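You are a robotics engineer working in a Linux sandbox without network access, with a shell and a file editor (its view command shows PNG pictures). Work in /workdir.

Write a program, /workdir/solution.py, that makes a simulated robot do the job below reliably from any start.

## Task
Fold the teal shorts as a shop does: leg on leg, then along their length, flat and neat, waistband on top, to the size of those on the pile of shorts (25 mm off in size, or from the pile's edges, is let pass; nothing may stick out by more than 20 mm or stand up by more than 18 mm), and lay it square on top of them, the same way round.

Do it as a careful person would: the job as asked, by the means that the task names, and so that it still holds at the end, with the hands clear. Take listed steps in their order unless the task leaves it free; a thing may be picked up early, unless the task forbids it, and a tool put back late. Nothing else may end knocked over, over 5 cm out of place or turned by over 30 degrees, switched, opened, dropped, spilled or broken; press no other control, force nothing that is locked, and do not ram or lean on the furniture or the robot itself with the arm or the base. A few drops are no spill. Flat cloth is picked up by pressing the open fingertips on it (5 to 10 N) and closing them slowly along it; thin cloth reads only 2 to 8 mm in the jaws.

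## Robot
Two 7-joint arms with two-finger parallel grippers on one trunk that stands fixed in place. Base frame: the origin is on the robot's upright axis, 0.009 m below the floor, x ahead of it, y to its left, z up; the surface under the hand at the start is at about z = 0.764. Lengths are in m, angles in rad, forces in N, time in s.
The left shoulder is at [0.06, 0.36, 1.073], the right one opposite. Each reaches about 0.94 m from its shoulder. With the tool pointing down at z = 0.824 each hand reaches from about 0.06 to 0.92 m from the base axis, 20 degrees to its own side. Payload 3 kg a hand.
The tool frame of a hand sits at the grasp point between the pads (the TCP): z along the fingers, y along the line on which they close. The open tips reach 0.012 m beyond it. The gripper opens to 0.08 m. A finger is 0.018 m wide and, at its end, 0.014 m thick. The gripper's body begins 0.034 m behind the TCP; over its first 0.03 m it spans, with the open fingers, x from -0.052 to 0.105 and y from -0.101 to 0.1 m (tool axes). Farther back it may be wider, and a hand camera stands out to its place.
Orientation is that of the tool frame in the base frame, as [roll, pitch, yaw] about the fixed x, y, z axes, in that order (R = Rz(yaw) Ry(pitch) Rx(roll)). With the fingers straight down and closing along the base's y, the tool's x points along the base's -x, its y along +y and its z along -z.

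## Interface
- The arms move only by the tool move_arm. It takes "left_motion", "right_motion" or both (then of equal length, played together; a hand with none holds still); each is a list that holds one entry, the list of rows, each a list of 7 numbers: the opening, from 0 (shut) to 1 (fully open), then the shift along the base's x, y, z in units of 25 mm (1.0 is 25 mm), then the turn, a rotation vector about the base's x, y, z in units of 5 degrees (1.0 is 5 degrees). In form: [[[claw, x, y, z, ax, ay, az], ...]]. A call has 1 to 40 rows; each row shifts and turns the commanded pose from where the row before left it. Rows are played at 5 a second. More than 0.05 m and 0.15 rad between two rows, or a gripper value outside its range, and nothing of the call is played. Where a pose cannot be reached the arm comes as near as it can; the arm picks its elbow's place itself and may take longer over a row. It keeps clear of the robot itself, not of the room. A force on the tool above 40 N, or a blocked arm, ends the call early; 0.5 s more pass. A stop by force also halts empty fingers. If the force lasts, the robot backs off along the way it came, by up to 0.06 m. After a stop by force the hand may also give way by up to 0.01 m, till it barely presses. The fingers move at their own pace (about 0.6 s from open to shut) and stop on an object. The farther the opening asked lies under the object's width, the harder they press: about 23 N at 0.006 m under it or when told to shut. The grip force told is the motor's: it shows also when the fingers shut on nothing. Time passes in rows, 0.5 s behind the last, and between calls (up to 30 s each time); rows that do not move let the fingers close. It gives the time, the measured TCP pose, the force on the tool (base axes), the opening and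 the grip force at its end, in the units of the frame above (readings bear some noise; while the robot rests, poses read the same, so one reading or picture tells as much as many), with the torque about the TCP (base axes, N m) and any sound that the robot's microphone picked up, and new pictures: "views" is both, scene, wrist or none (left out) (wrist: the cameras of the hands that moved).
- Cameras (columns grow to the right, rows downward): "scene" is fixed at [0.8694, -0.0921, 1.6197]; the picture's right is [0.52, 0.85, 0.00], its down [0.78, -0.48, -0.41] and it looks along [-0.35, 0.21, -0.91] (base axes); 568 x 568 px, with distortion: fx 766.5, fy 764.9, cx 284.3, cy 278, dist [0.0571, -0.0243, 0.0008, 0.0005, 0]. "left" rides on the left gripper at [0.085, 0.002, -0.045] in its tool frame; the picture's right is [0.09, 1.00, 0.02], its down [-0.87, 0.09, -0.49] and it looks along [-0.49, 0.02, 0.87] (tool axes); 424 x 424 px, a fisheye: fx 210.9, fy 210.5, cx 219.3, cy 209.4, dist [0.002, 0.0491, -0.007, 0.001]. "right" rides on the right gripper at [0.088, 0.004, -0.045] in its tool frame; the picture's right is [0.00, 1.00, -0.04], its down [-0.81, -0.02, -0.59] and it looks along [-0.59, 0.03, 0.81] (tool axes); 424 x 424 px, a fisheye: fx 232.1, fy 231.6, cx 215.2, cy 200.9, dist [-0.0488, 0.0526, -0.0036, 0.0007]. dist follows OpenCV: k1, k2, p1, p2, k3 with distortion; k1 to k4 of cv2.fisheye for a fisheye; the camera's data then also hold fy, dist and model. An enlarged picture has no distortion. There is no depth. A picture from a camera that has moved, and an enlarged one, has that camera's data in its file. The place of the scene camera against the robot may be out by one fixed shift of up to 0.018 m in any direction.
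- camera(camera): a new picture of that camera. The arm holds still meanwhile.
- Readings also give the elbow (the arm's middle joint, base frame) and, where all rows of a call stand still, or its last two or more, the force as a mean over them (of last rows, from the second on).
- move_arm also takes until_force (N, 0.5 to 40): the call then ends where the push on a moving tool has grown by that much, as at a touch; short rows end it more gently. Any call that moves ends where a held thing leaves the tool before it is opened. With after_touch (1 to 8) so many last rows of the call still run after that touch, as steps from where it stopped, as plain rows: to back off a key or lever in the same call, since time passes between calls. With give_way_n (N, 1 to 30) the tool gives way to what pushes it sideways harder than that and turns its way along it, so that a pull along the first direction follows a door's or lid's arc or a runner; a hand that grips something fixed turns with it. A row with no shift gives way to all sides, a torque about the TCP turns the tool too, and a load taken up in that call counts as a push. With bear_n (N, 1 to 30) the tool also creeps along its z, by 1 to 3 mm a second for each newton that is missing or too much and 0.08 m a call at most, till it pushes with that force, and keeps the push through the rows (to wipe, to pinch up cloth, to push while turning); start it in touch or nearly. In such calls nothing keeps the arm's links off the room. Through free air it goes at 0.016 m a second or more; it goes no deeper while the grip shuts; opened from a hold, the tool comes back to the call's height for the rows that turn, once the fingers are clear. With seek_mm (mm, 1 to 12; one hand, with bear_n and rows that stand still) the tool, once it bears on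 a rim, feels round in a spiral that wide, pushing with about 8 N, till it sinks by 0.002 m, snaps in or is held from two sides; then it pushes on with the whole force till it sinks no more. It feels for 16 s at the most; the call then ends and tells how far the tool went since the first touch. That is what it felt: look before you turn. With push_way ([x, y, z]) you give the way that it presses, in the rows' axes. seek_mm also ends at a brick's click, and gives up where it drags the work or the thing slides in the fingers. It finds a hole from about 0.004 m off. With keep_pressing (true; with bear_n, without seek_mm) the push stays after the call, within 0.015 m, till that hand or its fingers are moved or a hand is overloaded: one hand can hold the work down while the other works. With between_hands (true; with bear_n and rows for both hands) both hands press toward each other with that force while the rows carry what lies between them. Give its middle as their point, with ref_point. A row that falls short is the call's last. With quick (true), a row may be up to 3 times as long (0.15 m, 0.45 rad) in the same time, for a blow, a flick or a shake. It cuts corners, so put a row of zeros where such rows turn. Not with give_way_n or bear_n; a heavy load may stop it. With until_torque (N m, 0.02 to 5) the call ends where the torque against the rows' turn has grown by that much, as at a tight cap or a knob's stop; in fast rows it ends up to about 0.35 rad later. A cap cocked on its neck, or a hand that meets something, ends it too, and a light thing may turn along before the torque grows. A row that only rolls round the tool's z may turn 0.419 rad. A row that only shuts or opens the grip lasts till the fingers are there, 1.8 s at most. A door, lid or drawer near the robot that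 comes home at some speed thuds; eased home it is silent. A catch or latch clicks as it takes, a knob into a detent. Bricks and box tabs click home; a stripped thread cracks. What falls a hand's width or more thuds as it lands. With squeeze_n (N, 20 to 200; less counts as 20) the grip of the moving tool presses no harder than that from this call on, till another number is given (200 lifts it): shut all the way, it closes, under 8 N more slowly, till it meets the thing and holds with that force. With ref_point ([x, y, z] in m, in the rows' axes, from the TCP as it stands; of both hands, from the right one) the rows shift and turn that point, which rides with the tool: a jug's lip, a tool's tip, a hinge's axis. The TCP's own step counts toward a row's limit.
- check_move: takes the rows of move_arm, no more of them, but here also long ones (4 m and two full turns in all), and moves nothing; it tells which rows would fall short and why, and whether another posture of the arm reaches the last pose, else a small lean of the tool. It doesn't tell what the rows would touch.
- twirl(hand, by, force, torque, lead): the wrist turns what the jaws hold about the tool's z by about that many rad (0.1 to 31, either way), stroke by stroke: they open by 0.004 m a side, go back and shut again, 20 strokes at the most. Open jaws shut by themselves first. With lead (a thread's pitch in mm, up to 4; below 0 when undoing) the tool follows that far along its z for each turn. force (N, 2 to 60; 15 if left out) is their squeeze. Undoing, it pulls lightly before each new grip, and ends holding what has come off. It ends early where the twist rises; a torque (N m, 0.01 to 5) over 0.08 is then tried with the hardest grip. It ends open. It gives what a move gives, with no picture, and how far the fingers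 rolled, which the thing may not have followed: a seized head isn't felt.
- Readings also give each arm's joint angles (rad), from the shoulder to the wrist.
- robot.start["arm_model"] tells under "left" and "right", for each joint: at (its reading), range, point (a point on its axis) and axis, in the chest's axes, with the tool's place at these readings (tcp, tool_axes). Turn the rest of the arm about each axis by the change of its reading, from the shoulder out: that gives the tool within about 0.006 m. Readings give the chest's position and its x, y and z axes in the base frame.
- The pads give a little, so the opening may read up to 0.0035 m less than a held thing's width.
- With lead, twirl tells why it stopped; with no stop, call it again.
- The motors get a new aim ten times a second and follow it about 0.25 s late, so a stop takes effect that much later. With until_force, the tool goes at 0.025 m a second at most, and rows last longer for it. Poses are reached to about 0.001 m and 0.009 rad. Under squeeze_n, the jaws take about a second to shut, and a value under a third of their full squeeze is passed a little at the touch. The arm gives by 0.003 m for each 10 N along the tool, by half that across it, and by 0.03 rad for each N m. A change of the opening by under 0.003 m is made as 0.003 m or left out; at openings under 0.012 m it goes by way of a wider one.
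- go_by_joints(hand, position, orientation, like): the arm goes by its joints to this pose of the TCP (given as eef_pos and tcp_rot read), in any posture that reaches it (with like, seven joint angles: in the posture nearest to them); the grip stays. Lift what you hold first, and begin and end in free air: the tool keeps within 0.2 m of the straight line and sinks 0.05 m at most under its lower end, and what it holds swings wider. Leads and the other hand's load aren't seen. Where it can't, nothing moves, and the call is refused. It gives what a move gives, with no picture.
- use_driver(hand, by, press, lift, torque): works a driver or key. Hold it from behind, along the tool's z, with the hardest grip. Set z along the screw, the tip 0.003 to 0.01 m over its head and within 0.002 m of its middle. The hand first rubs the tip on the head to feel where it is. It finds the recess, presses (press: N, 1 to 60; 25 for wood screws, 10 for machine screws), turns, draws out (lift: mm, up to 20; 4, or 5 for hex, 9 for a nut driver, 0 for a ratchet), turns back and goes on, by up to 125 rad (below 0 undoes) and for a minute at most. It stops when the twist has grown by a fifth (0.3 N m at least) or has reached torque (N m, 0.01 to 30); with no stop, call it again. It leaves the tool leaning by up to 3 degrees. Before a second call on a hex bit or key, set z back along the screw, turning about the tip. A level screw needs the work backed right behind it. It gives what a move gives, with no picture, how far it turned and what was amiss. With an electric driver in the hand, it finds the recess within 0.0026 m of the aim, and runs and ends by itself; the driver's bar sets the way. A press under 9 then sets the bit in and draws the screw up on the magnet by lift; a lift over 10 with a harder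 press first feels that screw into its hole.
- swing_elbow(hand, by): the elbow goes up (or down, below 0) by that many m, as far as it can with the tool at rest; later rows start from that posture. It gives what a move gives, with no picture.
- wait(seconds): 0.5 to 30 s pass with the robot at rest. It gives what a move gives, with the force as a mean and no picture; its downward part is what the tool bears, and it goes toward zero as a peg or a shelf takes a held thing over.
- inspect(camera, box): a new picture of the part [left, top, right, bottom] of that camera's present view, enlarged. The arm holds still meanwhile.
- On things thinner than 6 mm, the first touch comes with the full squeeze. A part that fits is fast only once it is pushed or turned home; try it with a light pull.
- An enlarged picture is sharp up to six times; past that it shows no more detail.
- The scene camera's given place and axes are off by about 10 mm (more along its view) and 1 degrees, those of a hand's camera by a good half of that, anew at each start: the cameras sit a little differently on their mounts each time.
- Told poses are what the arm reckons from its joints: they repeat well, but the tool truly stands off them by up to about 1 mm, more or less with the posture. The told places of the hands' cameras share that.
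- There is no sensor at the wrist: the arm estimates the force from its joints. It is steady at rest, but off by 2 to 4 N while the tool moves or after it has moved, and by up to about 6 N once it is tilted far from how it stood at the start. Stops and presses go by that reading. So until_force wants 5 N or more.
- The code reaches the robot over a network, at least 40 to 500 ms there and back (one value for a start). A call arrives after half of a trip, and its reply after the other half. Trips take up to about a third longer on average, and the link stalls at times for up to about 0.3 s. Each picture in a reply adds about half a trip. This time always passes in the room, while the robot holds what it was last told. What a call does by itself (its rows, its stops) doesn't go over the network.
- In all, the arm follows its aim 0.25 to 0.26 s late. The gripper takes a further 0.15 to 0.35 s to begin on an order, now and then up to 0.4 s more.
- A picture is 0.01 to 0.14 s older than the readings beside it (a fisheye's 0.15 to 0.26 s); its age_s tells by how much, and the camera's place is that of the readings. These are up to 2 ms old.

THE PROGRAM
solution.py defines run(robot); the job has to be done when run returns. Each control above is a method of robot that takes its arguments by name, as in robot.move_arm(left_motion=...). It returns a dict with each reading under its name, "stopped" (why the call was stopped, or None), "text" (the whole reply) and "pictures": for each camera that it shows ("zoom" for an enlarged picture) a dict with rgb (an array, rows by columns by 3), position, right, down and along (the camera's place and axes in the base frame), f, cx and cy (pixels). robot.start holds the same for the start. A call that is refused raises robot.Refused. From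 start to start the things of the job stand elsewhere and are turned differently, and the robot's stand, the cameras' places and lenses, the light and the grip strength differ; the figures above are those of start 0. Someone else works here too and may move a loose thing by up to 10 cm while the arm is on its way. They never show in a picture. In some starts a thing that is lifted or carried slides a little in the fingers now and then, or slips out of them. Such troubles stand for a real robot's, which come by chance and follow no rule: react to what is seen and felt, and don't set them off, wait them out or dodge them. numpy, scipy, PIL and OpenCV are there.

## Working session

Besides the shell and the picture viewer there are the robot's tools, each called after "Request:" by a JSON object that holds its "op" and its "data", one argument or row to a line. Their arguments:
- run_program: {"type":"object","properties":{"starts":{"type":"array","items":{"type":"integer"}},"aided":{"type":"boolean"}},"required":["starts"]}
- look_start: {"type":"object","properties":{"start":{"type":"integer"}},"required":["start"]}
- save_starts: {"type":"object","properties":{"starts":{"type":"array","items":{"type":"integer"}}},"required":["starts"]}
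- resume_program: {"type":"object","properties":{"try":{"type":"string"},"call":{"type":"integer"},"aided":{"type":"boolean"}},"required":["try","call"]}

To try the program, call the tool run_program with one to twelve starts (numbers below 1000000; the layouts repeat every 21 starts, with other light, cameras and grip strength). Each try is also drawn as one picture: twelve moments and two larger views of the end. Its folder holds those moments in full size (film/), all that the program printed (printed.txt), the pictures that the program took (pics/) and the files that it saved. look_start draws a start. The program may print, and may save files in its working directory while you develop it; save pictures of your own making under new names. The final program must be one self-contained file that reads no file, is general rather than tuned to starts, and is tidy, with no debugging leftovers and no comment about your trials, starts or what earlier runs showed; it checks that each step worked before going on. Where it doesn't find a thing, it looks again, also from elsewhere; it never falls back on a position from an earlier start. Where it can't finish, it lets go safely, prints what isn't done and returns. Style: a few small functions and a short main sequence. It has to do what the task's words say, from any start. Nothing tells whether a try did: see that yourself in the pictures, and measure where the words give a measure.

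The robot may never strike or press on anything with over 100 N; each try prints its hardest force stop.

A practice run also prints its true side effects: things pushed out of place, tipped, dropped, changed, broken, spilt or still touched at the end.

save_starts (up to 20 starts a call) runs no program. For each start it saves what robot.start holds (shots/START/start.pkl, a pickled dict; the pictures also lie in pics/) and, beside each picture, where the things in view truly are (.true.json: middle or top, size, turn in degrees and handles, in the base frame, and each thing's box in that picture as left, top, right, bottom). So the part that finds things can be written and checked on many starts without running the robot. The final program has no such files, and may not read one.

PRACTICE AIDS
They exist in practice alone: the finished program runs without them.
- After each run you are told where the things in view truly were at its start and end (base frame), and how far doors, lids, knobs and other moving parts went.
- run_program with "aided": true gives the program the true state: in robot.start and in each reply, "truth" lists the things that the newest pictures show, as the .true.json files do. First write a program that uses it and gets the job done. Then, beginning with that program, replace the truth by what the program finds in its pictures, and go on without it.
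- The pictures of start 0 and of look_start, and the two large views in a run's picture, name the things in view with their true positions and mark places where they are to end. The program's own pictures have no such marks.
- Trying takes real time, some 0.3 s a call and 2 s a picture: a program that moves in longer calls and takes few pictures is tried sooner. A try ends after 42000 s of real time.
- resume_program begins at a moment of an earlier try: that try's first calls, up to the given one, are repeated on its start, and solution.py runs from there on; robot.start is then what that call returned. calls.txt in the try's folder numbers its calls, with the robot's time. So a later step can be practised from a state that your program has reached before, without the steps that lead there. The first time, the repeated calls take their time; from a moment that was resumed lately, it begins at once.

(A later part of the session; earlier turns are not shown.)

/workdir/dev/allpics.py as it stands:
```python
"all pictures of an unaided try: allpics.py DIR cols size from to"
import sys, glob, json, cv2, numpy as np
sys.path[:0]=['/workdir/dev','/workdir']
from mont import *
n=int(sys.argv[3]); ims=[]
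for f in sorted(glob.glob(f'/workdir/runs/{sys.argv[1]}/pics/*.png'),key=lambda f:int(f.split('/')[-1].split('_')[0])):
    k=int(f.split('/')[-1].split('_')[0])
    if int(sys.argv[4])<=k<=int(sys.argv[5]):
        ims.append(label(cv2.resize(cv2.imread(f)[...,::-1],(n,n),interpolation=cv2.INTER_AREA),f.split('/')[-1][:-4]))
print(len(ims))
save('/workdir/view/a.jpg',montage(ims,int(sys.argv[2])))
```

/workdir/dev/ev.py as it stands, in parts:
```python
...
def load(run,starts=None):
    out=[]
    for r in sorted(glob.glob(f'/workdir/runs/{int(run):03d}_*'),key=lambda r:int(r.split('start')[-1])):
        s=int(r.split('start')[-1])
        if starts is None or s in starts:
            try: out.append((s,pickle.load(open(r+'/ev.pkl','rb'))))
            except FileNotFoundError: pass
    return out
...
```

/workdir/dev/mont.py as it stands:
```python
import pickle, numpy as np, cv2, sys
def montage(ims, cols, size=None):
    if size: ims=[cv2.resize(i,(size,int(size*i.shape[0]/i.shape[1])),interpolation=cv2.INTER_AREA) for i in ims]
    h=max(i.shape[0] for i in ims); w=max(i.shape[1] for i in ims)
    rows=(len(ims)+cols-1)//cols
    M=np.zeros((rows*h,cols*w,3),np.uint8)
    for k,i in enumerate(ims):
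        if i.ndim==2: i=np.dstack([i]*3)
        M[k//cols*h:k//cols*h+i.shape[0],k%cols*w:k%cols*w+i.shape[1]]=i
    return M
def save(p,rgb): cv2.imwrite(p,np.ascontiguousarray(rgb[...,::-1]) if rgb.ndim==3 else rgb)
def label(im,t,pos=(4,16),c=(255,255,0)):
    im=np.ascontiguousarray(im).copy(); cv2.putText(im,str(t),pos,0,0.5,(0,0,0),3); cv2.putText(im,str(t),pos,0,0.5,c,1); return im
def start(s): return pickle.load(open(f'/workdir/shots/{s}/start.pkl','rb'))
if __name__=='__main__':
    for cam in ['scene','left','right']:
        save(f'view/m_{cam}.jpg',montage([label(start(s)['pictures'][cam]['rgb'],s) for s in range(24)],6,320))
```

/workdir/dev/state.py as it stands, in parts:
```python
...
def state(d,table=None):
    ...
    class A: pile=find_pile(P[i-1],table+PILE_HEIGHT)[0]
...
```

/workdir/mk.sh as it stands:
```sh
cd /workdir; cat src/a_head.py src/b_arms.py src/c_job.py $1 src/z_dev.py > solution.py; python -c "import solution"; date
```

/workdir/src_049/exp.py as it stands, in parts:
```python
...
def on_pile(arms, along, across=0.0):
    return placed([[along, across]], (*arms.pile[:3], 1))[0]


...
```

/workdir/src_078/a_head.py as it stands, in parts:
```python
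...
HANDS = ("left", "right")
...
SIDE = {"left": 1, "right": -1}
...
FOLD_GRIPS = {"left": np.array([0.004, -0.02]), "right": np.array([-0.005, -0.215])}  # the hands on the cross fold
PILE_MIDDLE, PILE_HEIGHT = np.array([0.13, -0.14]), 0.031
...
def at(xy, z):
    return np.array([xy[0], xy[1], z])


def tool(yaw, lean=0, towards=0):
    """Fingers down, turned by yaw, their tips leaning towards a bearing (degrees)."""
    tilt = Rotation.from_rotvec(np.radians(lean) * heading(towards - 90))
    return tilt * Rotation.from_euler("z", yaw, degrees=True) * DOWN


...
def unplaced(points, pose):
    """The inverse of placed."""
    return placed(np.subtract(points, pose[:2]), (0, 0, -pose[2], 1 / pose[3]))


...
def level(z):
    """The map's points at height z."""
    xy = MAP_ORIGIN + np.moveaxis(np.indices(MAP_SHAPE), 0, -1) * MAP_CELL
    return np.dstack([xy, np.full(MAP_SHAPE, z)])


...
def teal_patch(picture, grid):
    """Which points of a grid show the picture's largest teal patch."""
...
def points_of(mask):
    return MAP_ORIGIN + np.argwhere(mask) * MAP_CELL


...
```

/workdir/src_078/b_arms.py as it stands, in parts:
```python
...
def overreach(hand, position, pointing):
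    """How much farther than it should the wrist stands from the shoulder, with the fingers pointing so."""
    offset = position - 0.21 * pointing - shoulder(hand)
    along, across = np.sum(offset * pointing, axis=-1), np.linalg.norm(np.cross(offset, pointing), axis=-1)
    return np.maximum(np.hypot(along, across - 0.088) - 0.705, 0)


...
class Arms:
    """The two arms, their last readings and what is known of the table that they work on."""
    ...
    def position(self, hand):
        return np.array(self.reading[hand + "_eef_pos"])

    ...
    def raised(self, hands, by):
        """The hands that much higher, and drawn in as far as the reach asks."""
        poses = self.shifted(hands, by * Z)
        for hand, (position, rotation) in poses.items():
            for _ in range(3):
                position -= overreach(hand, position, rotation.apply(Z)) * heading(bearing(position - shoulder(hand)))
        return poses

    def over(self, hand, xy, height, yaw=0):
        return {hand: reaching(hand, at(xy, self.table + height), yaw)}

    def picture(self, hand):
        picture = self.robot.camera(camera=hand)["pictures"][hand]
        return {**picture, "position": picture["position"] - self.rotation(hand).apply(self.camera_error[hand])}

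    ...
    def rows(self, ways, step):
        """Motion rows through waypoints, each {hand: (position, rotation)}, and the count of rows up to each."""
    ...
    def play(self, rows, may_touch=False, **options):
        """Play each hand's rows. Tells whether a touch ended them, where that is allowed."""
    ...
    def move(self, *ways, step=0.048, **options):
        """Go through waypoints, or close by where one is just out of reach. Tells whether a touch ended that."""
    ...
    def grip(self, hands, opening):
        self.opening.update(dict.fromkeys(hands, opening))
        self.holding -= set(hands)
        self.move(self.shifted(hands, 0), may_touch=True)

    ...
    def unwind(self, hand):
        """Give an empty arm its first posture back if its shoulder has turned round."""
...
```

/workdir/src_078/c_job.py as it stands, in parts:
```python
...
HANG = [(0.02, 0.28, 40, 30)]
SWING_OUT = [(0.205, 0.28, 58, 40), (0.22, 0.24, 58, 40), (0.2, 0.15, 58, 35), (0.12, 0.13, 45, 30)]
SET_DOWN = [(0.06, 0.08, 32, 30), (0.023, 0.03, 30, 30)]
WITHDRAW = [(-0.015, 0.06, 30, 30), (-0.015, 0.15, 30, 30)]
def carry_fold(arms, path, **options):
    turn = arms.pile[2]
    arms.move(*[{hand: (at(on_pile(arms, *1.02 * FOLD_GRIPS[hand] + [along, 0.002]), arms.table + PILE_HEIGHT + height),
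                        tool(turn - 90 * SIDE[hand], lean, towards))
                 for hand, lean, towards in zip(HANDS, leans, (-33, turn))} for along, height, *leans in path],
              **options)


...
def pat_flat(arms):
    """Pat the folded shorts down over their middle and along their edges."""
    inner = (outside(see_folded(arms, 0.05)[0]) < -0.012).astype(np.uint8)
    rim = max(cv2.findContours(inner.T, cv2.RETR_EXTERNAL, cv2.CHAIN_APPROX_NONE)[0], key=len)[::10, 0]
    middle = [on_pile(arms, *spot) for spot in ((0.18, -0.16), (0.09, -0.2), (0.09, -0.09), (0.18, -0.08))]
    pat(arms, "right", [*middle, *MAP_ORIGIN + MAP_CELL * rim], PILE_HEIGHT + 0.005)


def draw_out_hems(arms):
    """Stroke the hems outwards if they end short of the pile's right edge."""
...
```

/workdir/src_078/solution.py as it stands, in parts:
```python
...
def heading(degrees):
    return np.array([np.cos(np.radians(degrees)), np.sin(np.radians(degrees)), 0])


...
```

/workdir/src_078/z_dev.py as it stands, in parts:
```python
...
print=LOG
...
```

View /workdir/view/a.jpg

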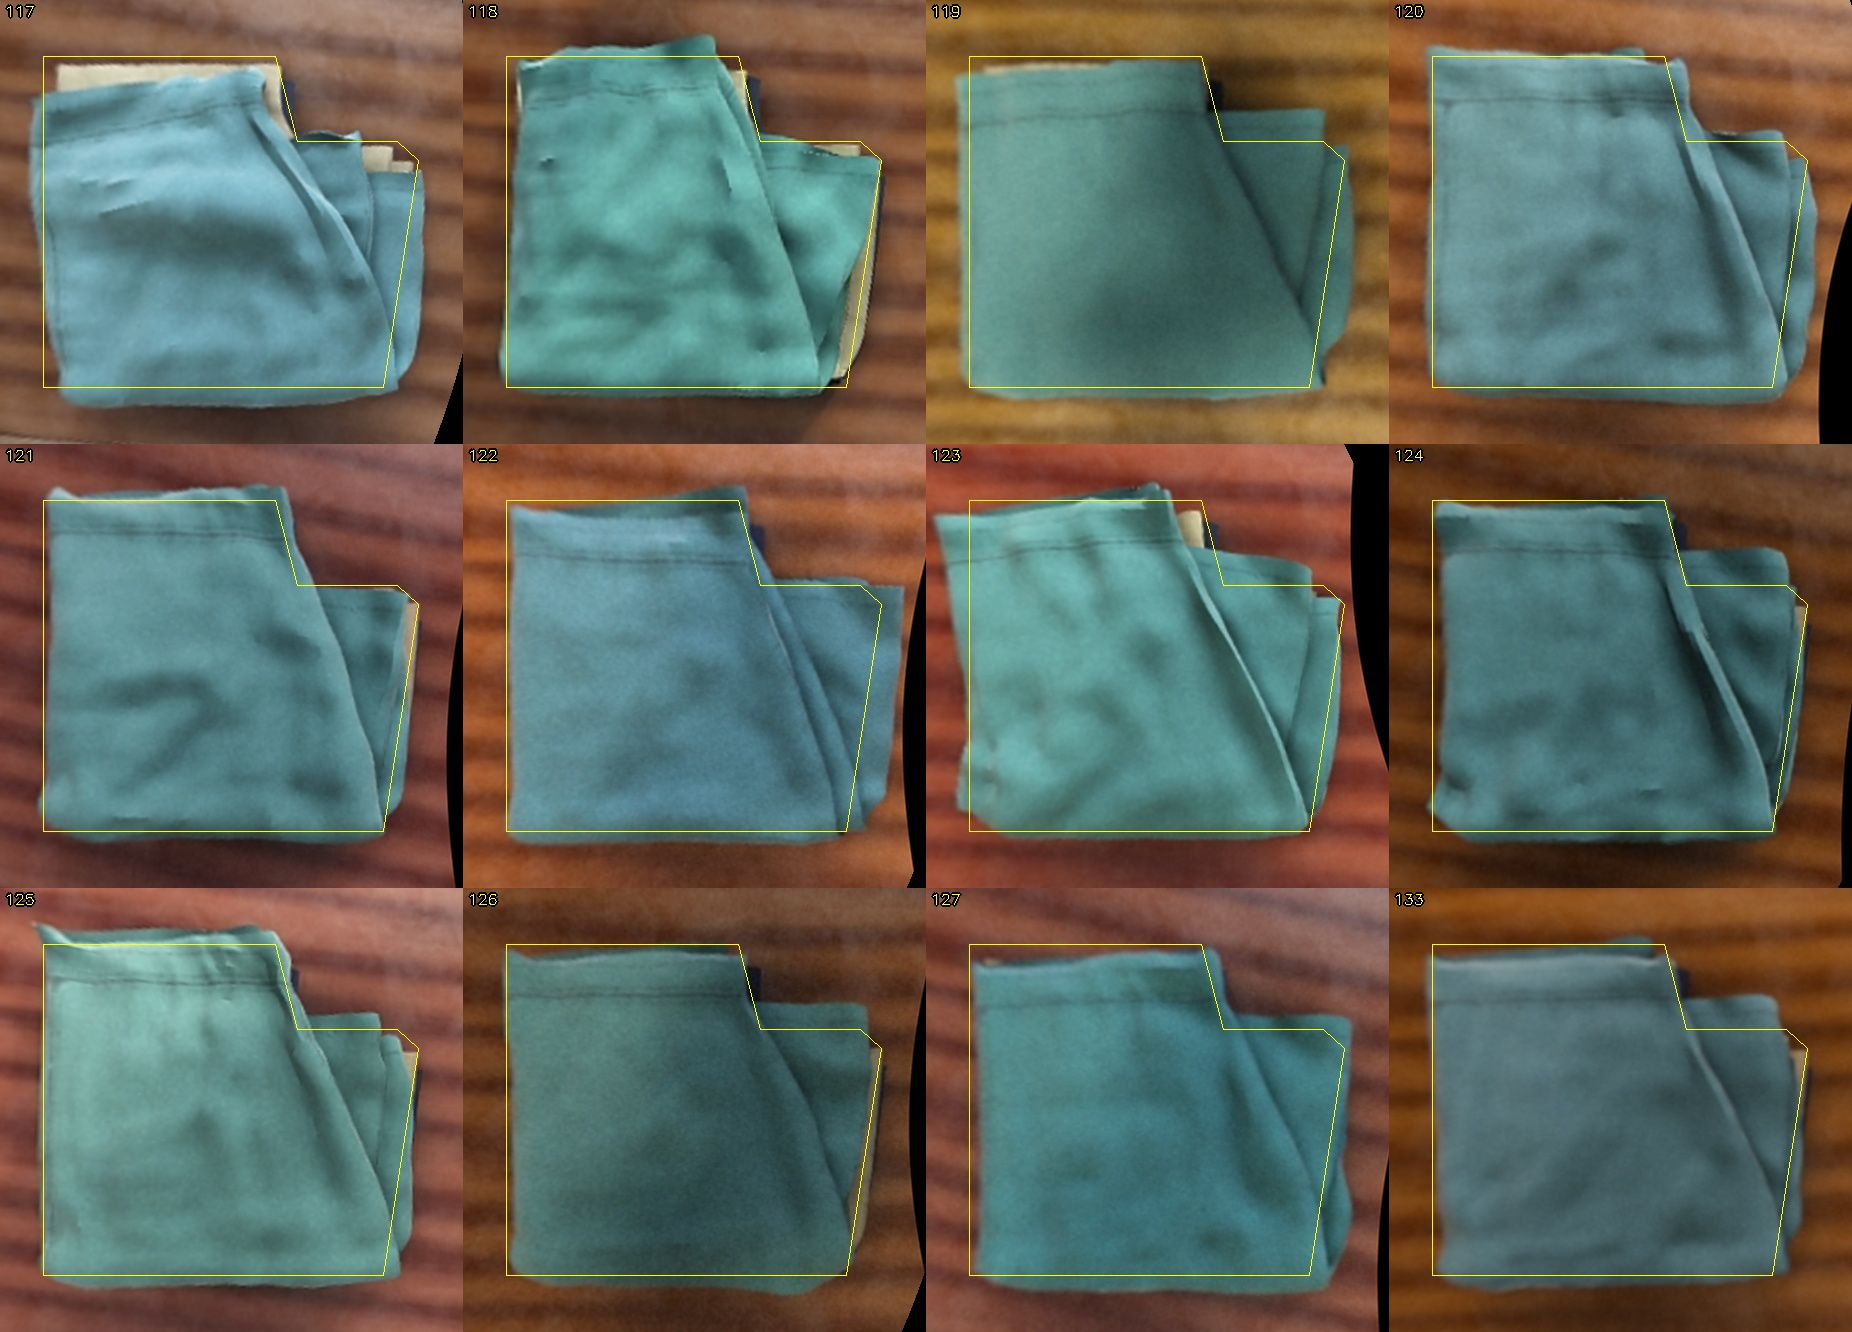

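```bash
cd /workdir && cat dev/sides.py | head -20; grep -n "def side" -A14 src_07*/exp*.py | head -40; python - <<'E'
import sys; sys.path[:0]=['/workdir/dev','/workdir']
from state import *
table,err,pile,p0,ends=state('/workdir/runs/078_start117',0.7535)
print(table,err,pile)
open('/workdir/src/exp.py','w').write(f'''

def sides(arms):
    arms.opening["right"] = 1
    p = on_pile(arms, 0.13, -0.42)
    arms.move(arms.over("right", p, 0.25, -0), {{"right": (at(p, arms.table + 0.2), tool(arms.pile[2] - 90, 0))}})
    arms.opening["left"] = 1
    p = on_pile(arms, 0.13, 0.12)
    R = tool(arms.pile[2] - 90, 45, arms.pile[2] - 90)
    arms.move({{"left": (at(p, arms.table + 0.2), R)}}, {{"left": (at(p, arms.table + 0.06), R)}})
    arms.picture("left")
    arms.robot.inspect(camera="left", box=[62, 40, 362, 340])


def run(robot):
    arms = Arms(robot)
    arms.opening = dict.fromkeys(HANDS, 0); arms.holding = set(HANDS)
    arms.table, arms.pile, arms.edge = {float(table)}, np.array({pile.tolist()}), np.array([0.42, 0])
    arms.camera_error["right"] = np.array({err.tolist()})
    arms.robot.start = dict(robot.start, **{{"right_joint angles": [0.141, -0.236, 0.131, 2.168, 0.033, 1.204, 0.258]}})
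    for h in HANDS: print(h, 1e3 * (arms.position(h) - at(on_pile(arms, *1.02 * FOLD_GRIPS[h] + [0.02, 0.002]), arms.table + PILE_HEIGHT + 0.28)), str(arms.reading[h + "_joint angles"]))
    arms.picture("right"); arms.picture("left")
    carry_fold(arms, SWING_OUT, step=0.1, quick=True)
    arms.picture("right"); arms.picture("left")
    carry_fold(arms, SET_DOWN, step=0.02)
    arms.grip(HANDS, 0.4)
    carry_fold(arms, WITHDRAW, step=0.035)
    arms.move(arms.over("left", (0.6, 0.35), 0.3, -80))
    arms.unwind("right")
    pat_flat(arms); draw_out_hems(arms); sides(arms)
''')
E
sh mk.sh src/exp.py
```

```text
import sys,glob,os; sys.path.insert(0,'/workdir/dev')
from mont import *
ims=[]
for run in sorted(glob.glob('/workdir/runs/%03d_*'%int(sys.argv[1])))[eval(sys.argv[2])]:
    fs=sorted(glob.glob(run+'/s0*.png'))[-3:]
    if len(fs)==3: ims+=[label(np.ascontiguousarray(cv2.imread(f)[70:250,70:730,::-1]),run.split('start')[-1]) for f in fs]
save('/workdir/view/b.jpg',montage(ims,3))
src_072/exp.py:26:def sides(arms):
src_072/exp.py-27-    "side views of the pile with height marks"
src_072/exp.py-28-    t = arms.pile[2]; n = 0
src_072/exp.py-29-    for hand, cam, yaw, target in (("right", (-0.17, -0.14), t, (0, -0.14)), ("left", (0.12, 0.17), t - 90, (0.12, 0)), ("right", (0.12, -0.45), t + 90, (0.12, -0.28))):
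src_072/exp.py-30-        R = tool(yaw, 22, yaw); c = at(on_pile(arms, *cam), arms.table + 0.085); p = c - R.apply([0.087, 0, -0.045])
src_072/exp.py-31-        arms.move({hand: (p + 0.15 * Z, R)}, {hand: (p + 0.012 * Z, R)})
src_072/exp.py-32-        pic = arms.picture(hand); o = at(on_pile(arms, *target), arms.table + 0.031)
src_072/exp.py-33-        v, u = np.indices((280, 800)); grid = o + (u - 400)[..., None] * 0.0005 * heading(yaw - 90) + (180 - v)[..., None] * 0.0005 * Z
src_072/exp.py-34-        im = cv2.remap(np.asarray(pic['rgb']), project(pic, grid), None, cv2.INTER_CUBIC)
src_072/exp.py-35-        for h in (0, 16, 34): im[180 - 2 * h, ::6] = (255, 0, 0)
src_072/exp.py-36-        cv2.imwrite(f's{len(_EV):04d}.png', im[..., ::-1])
src_072/exp.py-37-        arms.move(arms.raised([hand], 0.15)); step_aside(arms, [hand])
src_072/exp.py-38-
src_072/exp.py-39-
src_072/exp.py-40-def run(robot):
--
src_073/exp.py:26:def sides(arms):
src_073/exp.py-27-    "side views of the pile with height marks"
src_073/exp.py-28-    t = arms.pile[2]; n = 0
src_073/exp.py-29-    for hand, cam, yaw, target in (("right", (-0.17, -0.14), t, (0, -0.14)), ("left", (0.12, 0.17), t - 90, (0.12, 0)), ("right", (0.12, -0.45), t + 90, (0.12, -0.28))):
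src_073/exp.py-30-        R = tool(yaw, 22, yaw); c = at(on_pile(arms, *cam), arms.table + 0.085); p = c - R.apply([0.087, 0, -0.045])
src_073/exp.py-31-        arms.move({hand: (p + 0.15 * Z, R)}, {hand: (p + 0.012 * Z, R)})
src_073/exp.py-32-        pic = arms.picture(hand); o = at(on_pile(arms, *target), arms.table + 0.031)
src_073/exp.py-33-        v, u = np.indices((280, 800)); grid = o + (u - 400)[..., None] * 0.0005 * heading(yaw - 90) + (180 - v)[..., None] * 0.0005 * Z
src_073/exp.py-34-        im = cv2.remap(np.asarray(pic['rgb']), project(pic, grid), None, cv2.INTER_CUBIC)
src_073/exp.py-35-        for h in (0, 16, 34): im[180 - 2 * h, ::6] = (255, 0, 0)
src_073/exp.py-36-        cv2.imwrite(f's{len(_EV):04d}.png', im[..., ::-1])
src_073/exp.py-37-        arms.move(arms.raised([hand], 0.15)); step_aside(arms, [hand])
src_073/exp.py-38-
src_073/exp.py-39-
src_073/exp.py-40-def run(robot):
--
src_074/exp.py:26:def sides(arms):
src_074/exp.py-27-    "side views of the pile with height marks"
src_074/exp.py-28-    t = arms.pile[2]; n = 0
src_074/exp.py-29-    for hand, cam, yaw, target in (("right", (-0.17, -0.14), t, (0, -0.14)), ("left", (0.12, 0.17), t - 90, (0.12, 0)), ("right", (0.12, -0.45), t + 90, (0.12, -0.28))):
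src_074/exp.py-30-        R = tool(yaw, 22, yaw); c = at(on_pile(arms, *cam), arms.table + 0.085); p = c - R.apply([0.087, 0, -0.045])
src_074/exp.py-31-        arms.move({hand: (p + 0.15 * Z, R)}, {hand: (p + 0.012 * Z, R)})
src_074/exp.py-32-        pic = arms.picture(hand); o = at(on_pile(arms, *target), arms.table + 0.031)
src_074/exp.py-33-        v, u = np.indices((280, 800)); grid = o + (u - 400)[..., None] * 0.0005 * heading(yaw - 90) + (180 - v)[..., None] * 0.0005 * Z
0.7535 [ 0.011  -0.0025  0.    ] [ 0.50107085 -0.01789676  8.89850666  0.97331796]
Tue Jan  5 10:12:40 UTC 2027
```

Request:
{"op": "resume_program", "data": {
  "try": "078_start117",
  "call": 480,
  "aided": true
}}

```text
start 117: the program ran to its end; ended at 1119 s after 28 calls; force stops 0; side effects: none; picture: runs/079_start117/film.png
truly, at the start (base frame, m): teal shorts middle [0.661, 0.285, 0.785], its own corners (two of the hem, then the upper outer ends) [[0.61, 0.321, 0.754], [0.637, 0.213, 0.754], [0.615, 0.194, 0.778], [0.567, 0.321, 0.757]], the middle of its top edge [0.658, 0.199, 0.798], 19% lying open; folded beige shorts middle [0.646, -0.132, 0.776]; folded blue shorts middle [0.642, -0.139, 0.76]
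truly, at the end (base frame, m): teal shorts middle [0.634, -0.124, 0.791], its own corners (two of the hem, then the upper outer ends) [[0.732, -0.249, 0.793], [0.716, -0.284, 0.787], [0.749, -0.148, 0.781], [0.703, -0.135, 0.784]], the middle of its top edge [0.743, 0.024, 0.788], 30% lying open; folded beige shorts middle [0.646, -0.132, 0.774]; folded blue shorts middle [0.642, -0.139, 0.76]
```

```bash
cd /workdir && cp src_078/solution.py solution.py; cut -c1-220 runs/079_start117/log.txt | head -14; grep -v "^#" runs/079_start117/log.txt | tail -4; python - <<'E'
import pickle,numpy as np
import solution as S
D=pickle.load(open('runs/079_start117/ev.pkl','rb'))
P=D['pile']; A=np.array([S.heading(P[2]),S.heading(P[2]+90),[0,0,1]]); O=np.array([P[0],P[1],D['table']+0.031])
for e in D['ev']:
    if e[0]=='pic' and 'teal' in e[5]:
        T=e[5]['teal']; print(e[1],e[3],(1e3*(np.array(T['own_corners'])-O)@A.T).round().astype(int).tolist(),'top',round(1e3*(T['top_z']-O[2])),{k:round(1e3*(v['top_z']-O[2])) for k,v in e[5].items()})
E
python dev/allpics.py 079_start117 4 424 1 2000
```

```text
left [0.798, -1.603, 0.3] [0.101, 0.002, 0.55, 2.356, -0.459, 0.103, -0.325]
right [0.4, 0.823, 0.0] [0.583, -0.311, -0.34, 2.592, -0.405, 0.353, -1.15]
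#3 39|1029 carry_fold l(0.621 -0.014 0.915) F6 w5.2 r(0.645 -0.211 0.915) F5 w7.2  
#6 77|1032 carry_fold l(0.529 -0.028 0.815) F4 w5.2 r(0.548 -0.227 0.815) F4 w7.2  
#7 91|1033 grip l(0.528 -0.027 0.814) F3 w32.0 r(0.547 -0.228 0.814) F3 w32.0  
#8 108|1036 carry_fold l(0.488 -0.035 0.935) F3 w32.0 r(0.511 -0.233 0.934) F1 w32.0  
#9 111|1039  l(0.600 0.349 1.054) F1 w32.0 r(0.511 -0.233 0.934) F2 w32.0  
#10 113|1042 unwind l(0.600 0.349 1.054) F1 w32.0 r(0.580 -0.360 1.114) F2 w32.0  
#11 117|1046 unwind l(0.600 0.349 1.053) F0 w32.0 r(0.580 -0.360 1.115) F2 w32.0  
#12 119|1049 pat_flat/see_folded l(0.600 0.348 1.053) F1 w32.0 r(0.647 -0.138 1.063) F2 w32.0  
R [-8, -1, -11, 3]
#14 123|1052 pat_flat/pat l(0.600 0.349 1.053) F1 w32.0 r(0.699 -0.144 0.902) F2 w12.0  
#15 169|1061 pat_flat/pat l(0.600 0.348 1.053) F2 w32.0 r(0.613 -0.212 0.847) F2 w12.0  
#16 228|1069 pat_flat/pat l(0.600 0.348 1.053) F2 w32.0 r(0.527 -0.149 0.801) F3 w12.0  
left [0.798, -1.603, 0.3] [0.101, 0.002, 0.55, 2.356, -0.459, 0.103, -0.325]
right [0.4, 0.823, 0.0] [0.583, -0.311, -0.34, 2.592, -0.405, 0.353, -1.15]
R [-8, -1, -11, 3]
R [-10, -2, -12, -1]
1 right [[22, -257, 90], [22, -286, 104], [42, -174, 41], [21, -153, 28]] top 298 {'teal': 298, 'beige': 0, 'blue': -16}
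2 left [[22, -257, 90], [22, -287, 104], [43, -174, 41], [23, -154, 28]] top 298 {'teal': 298, 'beige': 0, 'blue': -16}
4 right [[219, -253, 15], [180, -292, 1], [227, -168, 3], [187, -147, 7]] top 148 {'teal': 148, 'beige': 0, 'blue': -16}
5 left [[219, -253, 14], [181, -293, 1], [227, -168, 3], [187, -147, 7]] top 148 {'teal': 148, 'beige': 0, 'blue': -16}
13 right [[193, -265, 13], [169, -295, 5], [225, -170, 1], [181, -147, 4]] top 40 {'teal': 40, 'beige': 0, 'blue': -16}
24 right [[192, -264, 9], [171, -296, 3], [225, -167, -3], [181, -147, 0]] top 27 {'teal': 27, 'beige': 0, 'blue': -16}
27 left [[192, -264, 9], [171, -296, 3], [225, -167, -3], [181, -147, 0]] top 27 {'teal': 27, 'beige': 0, 'blue': -16}
28 zoom [[192, -264, 9], [171, -296, 3], [225, -167, -3], [181, -147, 0]] top 27 {'teal': 27, 'beige': 0, 'blue': -16}
8
```

View /workdir/view/a.jpg

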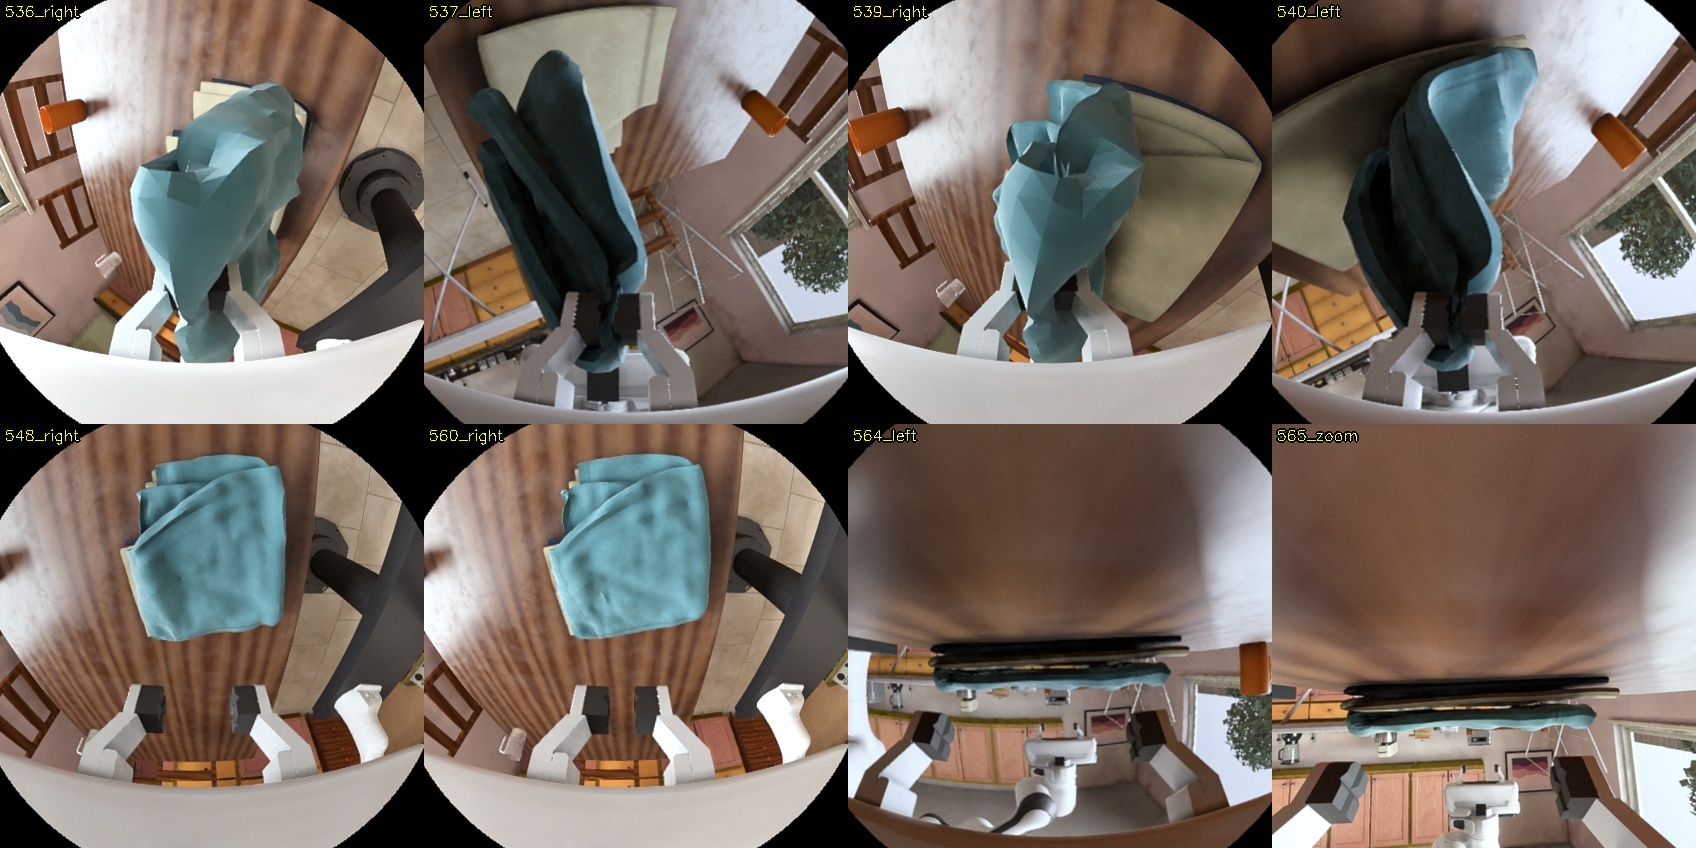

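```bash
cd /workdir && python - <<'E'
import sys; sys.path[:0]=['/workdir/dev','/workdir']
from state import *
out=[]
for d in sorted(glob.glob('/workdir/runs/07[58]_start*')):
    L=[l.split() for l in open(d+'/calls.txt')]
    i=[k for k,l in enumerate(L) if l[-1]=='wait'][-1]; t=[float(l[1]) for l in L[i-2:i+3]]
    table,err,pile,p0,ends=state(d)
    q=unplaced(points_of(teal_patch(ends[0],level(table+PILE_HEIGHT+0.012))),pile)
    out.append((round(t[3]-t[2],1),d[-3:],pile[:3].round(2).tolist(),np.diff(t).round(1).tolist(),[int(1e3*np.ptp(q[abs(q[:,1]-y)<0.01,0])) for y in(-0.035,-0.09,-0.15)]))
for o in sorted(out): print(*o)
for d in sorted(glob.glob('/workdir/runs/07[3479]_*')):
    try: D=pickle.load(open(d+'/ev.pkl','rb'))
    except Exception: continue
    P=D['pile']; A=np.array([heading(P[2]),heading(P[2]+90),[0,0,1]]); O=np.array([P[0],P[1],D['table']+0.031]); o=[]
    for e in D['ev']:
        if e[0]=='read': rd=e[3]
        if e[0]=='pic' and e[3]=='right' and (e[2].endswith('lay_on_pile') or e[2]=='') and 'teal' in e[5]:
            T=e[5]['teal']; c=(1e3*(np.array(T['own_corners'])-O)@A.T).round().astype(int); o.append(c[:,0].tolist()); o.append('q%.2f,%.2f'%(rd['left_joint angles'][5],rd['right_joint angles'][5]))
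        if e[0]=='pic' and 'pat_flat/see' in e[2]:
            q=unplaced(points_of(teal_patch(e[4],level(D['table']+PILE_HEIGHT+0.012))),P)
            print(d[-12:],P[:2].round(2),*o,[int(1e3*np.ptp(q[abs(q[:,1]-y)<0.01,0])) for y in(-0.035,-0.09,-0.15)]); o=[]
E
```

```text
1.6 107 [0.57, -0.09, 7.19] [2.4, 1.6, 1.6, 2.2] [275, 271, 281]
1.6 126 [0.6, -0.11, 4.51] [2.4, 1.6, 1.6, 2.1] [262, 264, 271]
1.7 106 [0.55, -0.19, 13.82] [3.0, 1.7, 1.7, 2.7] [270, 267, 266]
1.7 115 [0.59, -0.06, 10.54] [2.5, 1.7, 1.7, 2.3] [266, 266, 269]
1.7 116 [0.57, -0.05, 8.2] [2.4, 1.7, 1.7, 2.3] [280, 272, 276]
1.7 127 [0.56, -0.19, 13.63] [2.6, 1.6, 1.7, 2.2] [260, 262, 264]
1.8 105 [0.61, -0.12, 4.94] [2.4, 1.6, 1.8, 2.2] [249, 259, 263]
1.8 113 [0.55, -0.04, -7.82] [2.5, 1.8, 1.8, 2.3] [270, 273, 280]
1.8 121 [0.57, -0.13, 9.41] [2.5, 1.8, 1.8, 2.4] [278, 273, 277]
1.8 133 [0.6, -0.08, 1.4] [2.4, 1.5, 1.8, 2.2] [262, 265, 271]
1.9 111 [0.55, -0.14, 8.75] [2.5, 1.6, 1.9, 2.2] [271, 279, 281]
1.9 112 [0.59, -0.07, 1.22] [2.6, 1.9, 1.9, 2.5] [270, 270, 268]
1.9 119 [0.57, 0.01, 2.61] [2.5, 1.8, 1.9, 2.4] [260, 266, 266]
1.9 120 [0.61, -0.11, 8.73] [2.6, 1.8, 1.9, 2.4] [278, 273, 277]
1.9 122 [0.6, -0.01, 6.49] [2.4, 1.6, 1.9, 2.2] [267, 269, 276]
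1.9 124 [0.59, -0.12, 9.85] [2.6, 1.8, 1.9, 2.4] [264, 266, 267]
2.0 109 [0.58, -0.01, 7.11] [3.5, 1.9, 2.0, 3.2] [270, 263, 278]
2.0 118 [0.55, -0.1, 0.21] [2.5, 1.6, 2.0, 2.2] [261, 273, 286]
2.0 123 [0.56, -0.07, -4.12] [2.7, 1.7, 2.0, 2.4] [267, 270, 285]
2.0 125 [0.61, -0.07, 7.95] [2.4, 1.7, 2.0, 2.2] [283, 284, 285]
2.2 108 [0.53, -0.09, 6.19] [3.0, 2.0, 2.2, 2.6] [273, 266, 269]
2.2 114 [0.58, -0.11, 5.09] [2.4, 1.7, 2.2, 2.2] [272, 268, 271]
2.4 117 [0.5, -0.02, 8.99] [2.9, 1.6, 2.4, 2.2] [248, 251, 262]
2.6 110 [0.54, -0.09, -2.98] [2.4, 1.6, 2.6, 2.4] [270, 267, 267]
074_start101 [ 0.6  -0.01] [-2, 32, 38, 62] q0.17,0.33 [159, 247, 275, 276] q-0.09,0.10 [262, 261, 267]
074_start102 [ 0.56 -0.09] [-4, 30, 42, 73] q0.16,0.31 [179, 224, 313, 307] q-0.14,0.00 [272, 278, 281]
/074_start83 [ 0.6  -0.08] [0, 20, 36, 62] q0.19,0.33 [205, 242, 312, 306] q-0.10,0.10 [282, 279, 277]
/074_start85 [ 0.55 -0.2 ] [9, 30, 43, 63] q0.33,0.37 [210, 253, 312, 306] q-0.01,0.11 [264, 270, 272]
/074_start86 [ 0.58 -0.09] [-9, 27, 33, 53] q0.24,0.34 [196, 211, 302, 300] q-0.12,0.05 [272, 272, 278]
/074_start92 [ 0.54 -0.05] [4, 33, 37, 65] q0.14,0.40 [209, 240, 305, 309] q-0.19,0.12 [270, 276, 285]
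/074_start93 [ 0.59 -0.12] [-12, 24, 42, 53] q0.30,0.34 [217, 239, 308, 288] q-0.02,0.05 [270, 274, 272]
/074_start96 [ 0.51 -0.02] [-15, 18, 21, 53] q0.20,0.31 [206, 229, 295, 297] q0.26,0.01 [282, 276, 285]
/074_start98 [0.57 0.01] [-6, 31, 45, 75] q0.10,0.35 [198, 234, 313, 299] q-0.24,0.12 [275, 279, 279]
077_start112 [ 0.59 -0.07] [276, 276, 282]
079_start117 [ 0.5  -0.02] [22, 22, 42, 21] q1.03,1.22 [219, 180, 227, 187] q-0.36,-0.04 [261, 263, 258]
```

```bash
cd /workdir && cat dev/ik.py | head -40; python - <<'E'
import sys; sys.path[:0]=['/workdir/dev','/workdir']
from state import *
np.set_printoptions(linewidth=200,suppress=True,precision=2)
for d in sorted(glob.glob('/workdir/runs/07[3479]_*')):
    try: D=pickle.load(open(d+'/ev.pkl','rb'))
    except Exception: continue
    R=[e for e in D['ev'] if e[0]=='read']
    if '079' in d: print(d[-3:],R[0][3]['left_joint angles'],R[0][3]['right_joint angles']); continue
    C=[e[3] for e in R if e[2].endswith('carry_fold')]
    if len(C)<2: continue
    L=[l.split() for l in open(d+'/calls.txt')]
    i=[k for k,l in enumerate(L) if l[-1]=='wait'][0]; t=[float(l[1]) for l in L[i-1:i+2]]
    print(d[-3:],D['pile'][:3],'dt%.1f'%(t[2]-2*t[1]+t[0]),*[np.subtract(C[1][h+'_joint angles'],C[0][h+'_joint angles']).round(1) for h in HANDS])
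E
```

```text
import sys; sys.path.insert(0,'/workdir/dev')
from lib import *
from scipy.optimize import least_squares
AM=pickle.load(open('/workdir/shots/0/start.pkl','rb'))['arm_model']; CH=np.array([0,0,1.073])
def rodr(a,t):
    K=np.array([[0,-a[2],a[1]],[a[2],0,-a[0]],[-a[1],a[0],0]]); return np.eye(3)+np.sin(t)*K+(1-np.cos(t))*K@K
def fk(h,q):
    m=AM[h]; R=np.eye(3); t=np.zeros(3); pts=[]; axs=[]
    for i in range(7):
        p=np.array(m['point'][i]); a=unit(m['axis'][i]); pts.append(R@p+t+CH); axs.append(R@a)
        Q=rodr(a,q[i]-m['at'][i]); t=t+R@(p-Q@p); R=R@Q
    return R@np.array(m['tcp'])+t+CH, R@np.array(m['tool_axes']).T, np.array(pts), np.array(axs)
def ik(h,p,R,q0=None,it=80):
    m=AM[h]; lo,hi=np.array(m['range']).T; q=np.array(m['at'] if q0 is None else q0,float); R=R.as_matrix()
    for _ in range(it):
        P,M,pts,axs=fk(h,q); e=np.r_[p-P,0.3*Rot.from_matrix(R@M.T).as_rotvec()]
        if np.linalg.norm(e)<3e-4: break
        J=np.r_[np.cross(axs,P-pts).T,0.3*axs.T]
        for _ in range(2):
            d=J.T@np.linalg.solve(J@J.T+3e-4*np.eye(6),e); blk=((q<=lo)&(d<0))|((q>=hi)&(d>0)); J[:,blk]=0
        q=np.clip(q+d*min(1,0.3/(abs(d).max()+1e-9)),lo,hi)
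    return q,np.linalg.norm(e)
if __name__=='__main__':
    for z in [0.765,0.81,0.9,1.0,1.1,1.2,1.3,1.4,1.5,1.6]:
        out=[]
        for pitch in [0,10,20,30,45,60,90]:
            q=None; r=0.4
            while 1:
                q,e=ik('left',np.array([0.06+r,0.36,z]),yawed(0,pitch),q)
                if e>1e-3 and (r>0.7 or q[3]<0.8): break
                r+=0.01
            out.append(round(r-0.01,2))
        print(z,out)
t44 [ 0.58 -0.09  7.26] dt-1.6 [-0.4  0.4  0.4 -0.2  0.2 -0.3 -0.3] [ 0.   0.6 -0.  -0.3 -0.2 -0.3  0.1]
t45 [ 0.53 -0.11  6.51] dt-1.4 [-0.7  0.2  0.6 -0.3  0.6 -0.3 -0.7] [ 0.   0.6 -0.1 -0.2 -0.4 -0.4  0.3]
t47 [ 0.54 -0.09 -2.54] dt-1.5 [-0.   0.5 -0.1 -0.3  0.1 -0.4 -0. ] [ 0.1  0.6 -0.3 -0.3 -0.9 -0.3  0.7]
t53 [ 0.57 -0.06  9.03] dt-1.6 [-0.6  0.4  0.6 -0.2  0.4 -0.3 -0.5] [ 0.   0.5 -0.  -0.3 -0.2 -0.3  0.1]
t56 [0.57 0.01 2.47] dt-1.6 [ 0.6  0.5 -0.8 -0.3 -0.1 -0.4  0.1] [ 0.1  0.6 -0.2 -0.3 -0.4 -0.2  0.4]
t63 [ 0.6  -0.12  4.57] dt-1.5 [-0.4  0.3  0.4 -0.3  0.3 -0.2 -0.3] [ 0.   0.5 -0.  -0.3 -0.1 -0.3  0.1]
t69 [ 0.55 -0.14  8.1 ] dt-1.3 [ 0.2  0.4 -0.4 -0.2 -0.1 -0.4  0.1] [-0.1  0.6  0.1 -0.3  0.1 -0.3 -0.1]
t70 [ 0.6  -0.07  0.52] dt-1.6 [-0.2  0.5  0.2 -0.3  0.1 -0.3 -0.2] [ 0.1  0.6 -0.2 -0.3 -0.4 -0.2  0.3]
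t76 [ 0.55 -0.1   0.  ] dt-1.5 [-0.1  0.5 -0.  -0.2  0.1 -0.3 -0.1] [ 0.1  0.6 -0.2 -0.3 -0.5 -0.3  0.4]
t78 [ 0.62 -0.11  9.3 ] dt-1.6 [-0.3  0.4  0.2 -0.3  0.2 -0.3 -0.3] [ 0.   0.5 -0.  -0.3 -0.1 -0.2  0.1]
t83 [ 0.6  -0.08  7.62] dt-1.5 [-0.6  0.4  0.6 -0.3  0.2 -0.3 -0.4] [ 0.   0.5 -0.1 -0.3 -0.  -0.2  0. ]
101 [ 0.6  -0.01  6.09] dt-1.4 [-0.8  0.4  0.8 -0.4  0.8 -0.3 -1. ] [ 0.1  0.5 -0.1 -0.3 -0.1 -0.2  0. ]
102 [ 0.56 -0.09 -3.23] dt-1.6 [-0.1  0.5  0.1 -0.3  0.1 -0.3 -0.1] [ 0.1  0.6 -0.2 -0.3 -0.6 -0.3  0.5]
t83 [ 0.6  -0.08  8.13] dt-1.4 [-0.4  0.4  0.4 -0.3  0.2 -0.3 -0.3] [ 0.   0.5 -0.  -0.3 -0.2 -0.2  0.1]
t85 [ 0.55 -0.2  14.74] dt-1.4 [ 0.   0.4 -0.2 -0.2 -0.  -0.3  0. ] [-0.1  0.5  0.2 -0.3  0.2 -0.3 -0.2]
t86 [ 0.58 -0.09  8.  ] dt-1.5 [ 0.1  0.4 -0.3 -0.2  0.1 -0.4 -0.1] [ 0.   0.5  0.  -0.3  0.  -0.3 -0. ]
t92 [ 0.54 -0.05 -4.4 ] dt-1.4 [-0.7  0.5  0.7 -0.3  0.3 -0.3 -0.4] [-0.   0.6 -0.1 -0.3 -0.8 -0.3  0.6]
t93 [ 0.59 -0.12  5.02] dt-1.4 [ 0.2  0.4 -0.4 -0.3 -0.  -0.3  0. ] [ 0.   0.5 -0.1 -0.3 -0.2 -0.3  0.2]
t96 [ 0.51 -0.02  8.82] dt-1.5 [-0.8 -0.3  0.7 -0.4  1.1  0.1 -1. ] [ 0.1  0.6 -0.2 -0.3 -0.7 -0.3  0.6]
t98 [0.57 0.01 2.32] dt-1.4 [-0.6  0.5  0.7 -0.3  0.5 -0.3 -0.7] [ 0.1  0.6 -0.2 -0.3 -0.5 -0.2  0.4]
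112 [ 0.59 -0.07  1.59] dt-1.6 [ 0.4  0.4 -0.5 -0.3 -0.1 -0.3  0.1] [ 0.1  0.6 -0.2 -0.3 -0.5 -0.2  0.4]
117 [0.819, 0.531, -0.34, 2.157, -0.473, -0.358, -0.314] [0.504, 0.307, -0.237, 2.36, 0.051, -0.045, -1.484]
```

```bash
cd /workdir && cat > src/exp.py <<'E'

PILES = [(0.5,-0.017,9),(0.527,-0.095,6),(0.537,-0.052,-4.4),(0.542,-0.085,-3),(0.549,-0.039,-8),(0.553,-0.103,0),(0.572,0.012,2.6),(0.598,-0.011,6.5),(0.585,-0.111,5),(0.608,-0.12,5),(0.606,-0.073,8),(0.557,-0.194,13.6),(0.48,0.0,0)]

def poses_(arms, path, ease):
    turn = arms.pile[2]
    return [{hand: (at(on_pile(arms, *1.02 * FOLD_GRIPS[hand] + [along, 0.002]), arms.table + PILE_HEIGHT + height),
                        tool(turn - 90 * SIDE[hand], lean - ease[hand], towards))
                 for hand, lean, towards in zip(HANDS, leans, (-33, turn))} for along, height, *leans in path]

def eases(arms, most):
    out = {}
    for h in HANDS:
        for e in range(most, -1, -1):
            if all(overreach(h, w[h][0] + 0.02 * X, w[h][1].apply(Z)) == 0 for w in poses_(arms, SWING_OUT, dict.fromkeys(HANDS, e))): break
        out[h] = e
    return out

def run(robot):
    arms = Arms(robot); arms.table = 0.755
    for p in PILES:
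        arms.pile = (*p, 1)
        for most in (0, 20):
            e = eases(arms, most); y = max(0.16, p[1] + 0.3); x = p[0] - 0.02
            arms.move({h: (np.array([x, y - 0.02 - 0.195 * k, 0.95]), tool(-90 * SIDE[h], 2, -90 * SIDE[h])) for k, h in enumerate(HANDS)})
            arms.move(arms.raised(HANDS, 0.11), *poses_(arms, HANG, e))
            q = lambda: ' '.join('%.1f,%.1f' % (arms.reading[h + '_joint angles'][1], arms.reading[h + '_joint angles'][5]) for h in HANDS)
            q0 = q(); rows = arms.rows(poses_(arms, SWING_OUT, e), 0.1)[0]; T = []
            for k in range(len(rows['left'])):
                t = arms.reading['t']
                with suppress(FellShort): arms.play({h: rows[h][k:k + 1] for h in HANDS}, quick=True)
                T.append(round(arms.reading['t'] - t, 1))
                if k == 2: q1 = q()
            print('S', str(p), e['left'], e['right'], T, '|', q0, '|', q1)
            arms.move(arms.over("left", (0.6, 0.35), 0.3, -80) | arms.over("right", (0.58, -0.25), 0.3, 90))
            for h in HANDS:
                with suppress(robot.Refused):
                    arms.reading = robot.go_by_joints(hand=h, position=arms.reading[h + "_eef_pos"], orientation=arms.reading[h + "_tcp_rot"], like=robot.start[h + "_joint angles"])
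E
sh mk.sh src/exp.py
```

```text
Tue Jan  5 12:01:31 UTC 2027
```

Request:
{"op": "run_program", "data": {
  "starts": [133],
  "aided": true
}}

```text
start 133: the program ran to its end; ended at 307 s after 153 calls; force stops 0; side effects: none; picture: runs/080_start133/film.png
truly, at the start (base frame, m): teal shorts middle [0.697, 0.209, 0.785], its own corners (two of the hem, then the upper outer ends) [[0.644, 0.243, 0.754], [0.677, 0.136, 0.754], [0.657, 0.117, 0.778], [0.601, 0.24, 0.757]], the middle of its top edge [0.699, 0.123, 0.798], 19% lying open; folded beige shorts middle [0.726, -0.21, 0.776]; folded blue shorts middle [0.722, -0.216, 0.761]
truly, at the end (base frame, m): teal shorts middle [0.697, 0.209, 0.785], its own corners (two of the hem, then the upper outer ends) [[0.644, 0.243, 0.754], [0.677, 0.136, 0.754], [0.657, 0.117, 0.778], [0.601, 0.24, 0.757]], the middle of its top edge [0.699, 0.123, 0.798], 19% lying open; folded beige shorts middle [0.726, -0.21, 0.776]; folded blue shorts middle [0.722, -0.216, 0.761]
```

```bash
cd /workdir && cp src_078/solution.py solution.py; grep -v "^#" runs/080_start133/log.txt | cut -c1-200
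```

```text
S (0.5, -0.017, 9) 0 0 [1.2, 1.1, 1.5, 1.2, 1.1] | 0.0,0.1 -0.3,0.3 | 0.6,-0.4 0.3,0.1
S (0.5, -0.017, 9) 20 20 [1.6, 1.8, 1.6, 0.9, 1.8] | -0.3,0.7 -0.7,1.1 | -0.7,0.5 -0.8,0.9
S (0.527, -0.095, 6) 0 0 [1.1, 1.0, 0.9, 1.9, 1.9] | 0.2,0.2 -0.7,0.7 | 0.7,-0.2 -0.7,0.5
S (0.527, -0.095, 6) 20 20 [1.2, 1.1, 1.5, 0.9, 0.8] | 0.4,0.8 -0.6,1.0 | 0.8,0.5 -0.8,0.9
S (0.537, -0.052, -4.4) 0 0 [0.8, 1.2, 1.5, 1.9, 1.6] | 0.2,0.2 -0.7,0.8 | 0.7,-0.1 -0.7,0.6
S (0.537, -0.052, -4.4) 20 20 [0.9, 0.8, 1.6, 0.8, 1.6] | 0.2,0.7 -0.7,1.1 | 0.7,0.4 -0.7,0.9
S (0.542, -0.085, -3) 0 0 [1.1, 1.8, 1.6, 2.0, 1.8] | 0.3,0.3 -0.7,0.7 | 0.8,0.0 -0.7,0.5
S (0.542, -0.085, -3) 20 20 [0.9, 0.8, 1.0, 1.2, 1.5] | -0.5,0.8 -0.7,1.1 | -0.9,0.6 -0.7,0.9
S (0.549, -0.039, -8) 0 0 [0.9, 1.0, 1.6, 1.7, 0.8] | 0.2,0.2 -0.7,0.9 | 0.8,-0.1 -0.7,0.7
S (0.549, -0.039, -8) 20 20 [1.1, 1.8, 1.6, 0.8, 1.5] | 0.3,0.7 -0.7,1.1 | 0.8,0.5 -0.7,0.9
S (0.553, -0.103, 0) 0 0 [1.7, 1.7, 1.6, 1.1, 0.9] | 0.4,0.3 -0.6,0.6 | 0.9,0.1 -0.7,0.5
S (0.553, -0.103, 0) 20 20 [1.1, 1.7, 1.7, 0.8, 0.9] | 0.5,0.8 -0.6,1.0 | 0.9,0.6 -0.8,0.9
S (0.572, 0.012, 2.6) 0 0 [2.3, 1.9, 0.9, 1.5, 1.6] | 0.1,0.1 -0.2,0.5 | 0.7,-0.2 0.5,0.2
S (0.572, 0.012, 2.6) 20 20 [1.7, 0.9, 1.5, 1.7, 1.5] | 0.3,0.7 -0.1,0.8 | 0.8,0.5 0.7,0.8
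S (0.598, -0.011, 6.5) 0 0 [0.9, 1.2, 0.9, 1.0, 1.8] | 0.3,0.2 -1.2,1.2 | 0.8,-0.1 -1.3,1.0
EXC [('run', 969), ('move', 352), ('play', 345)] FellShort('a pose is out of reach')
```

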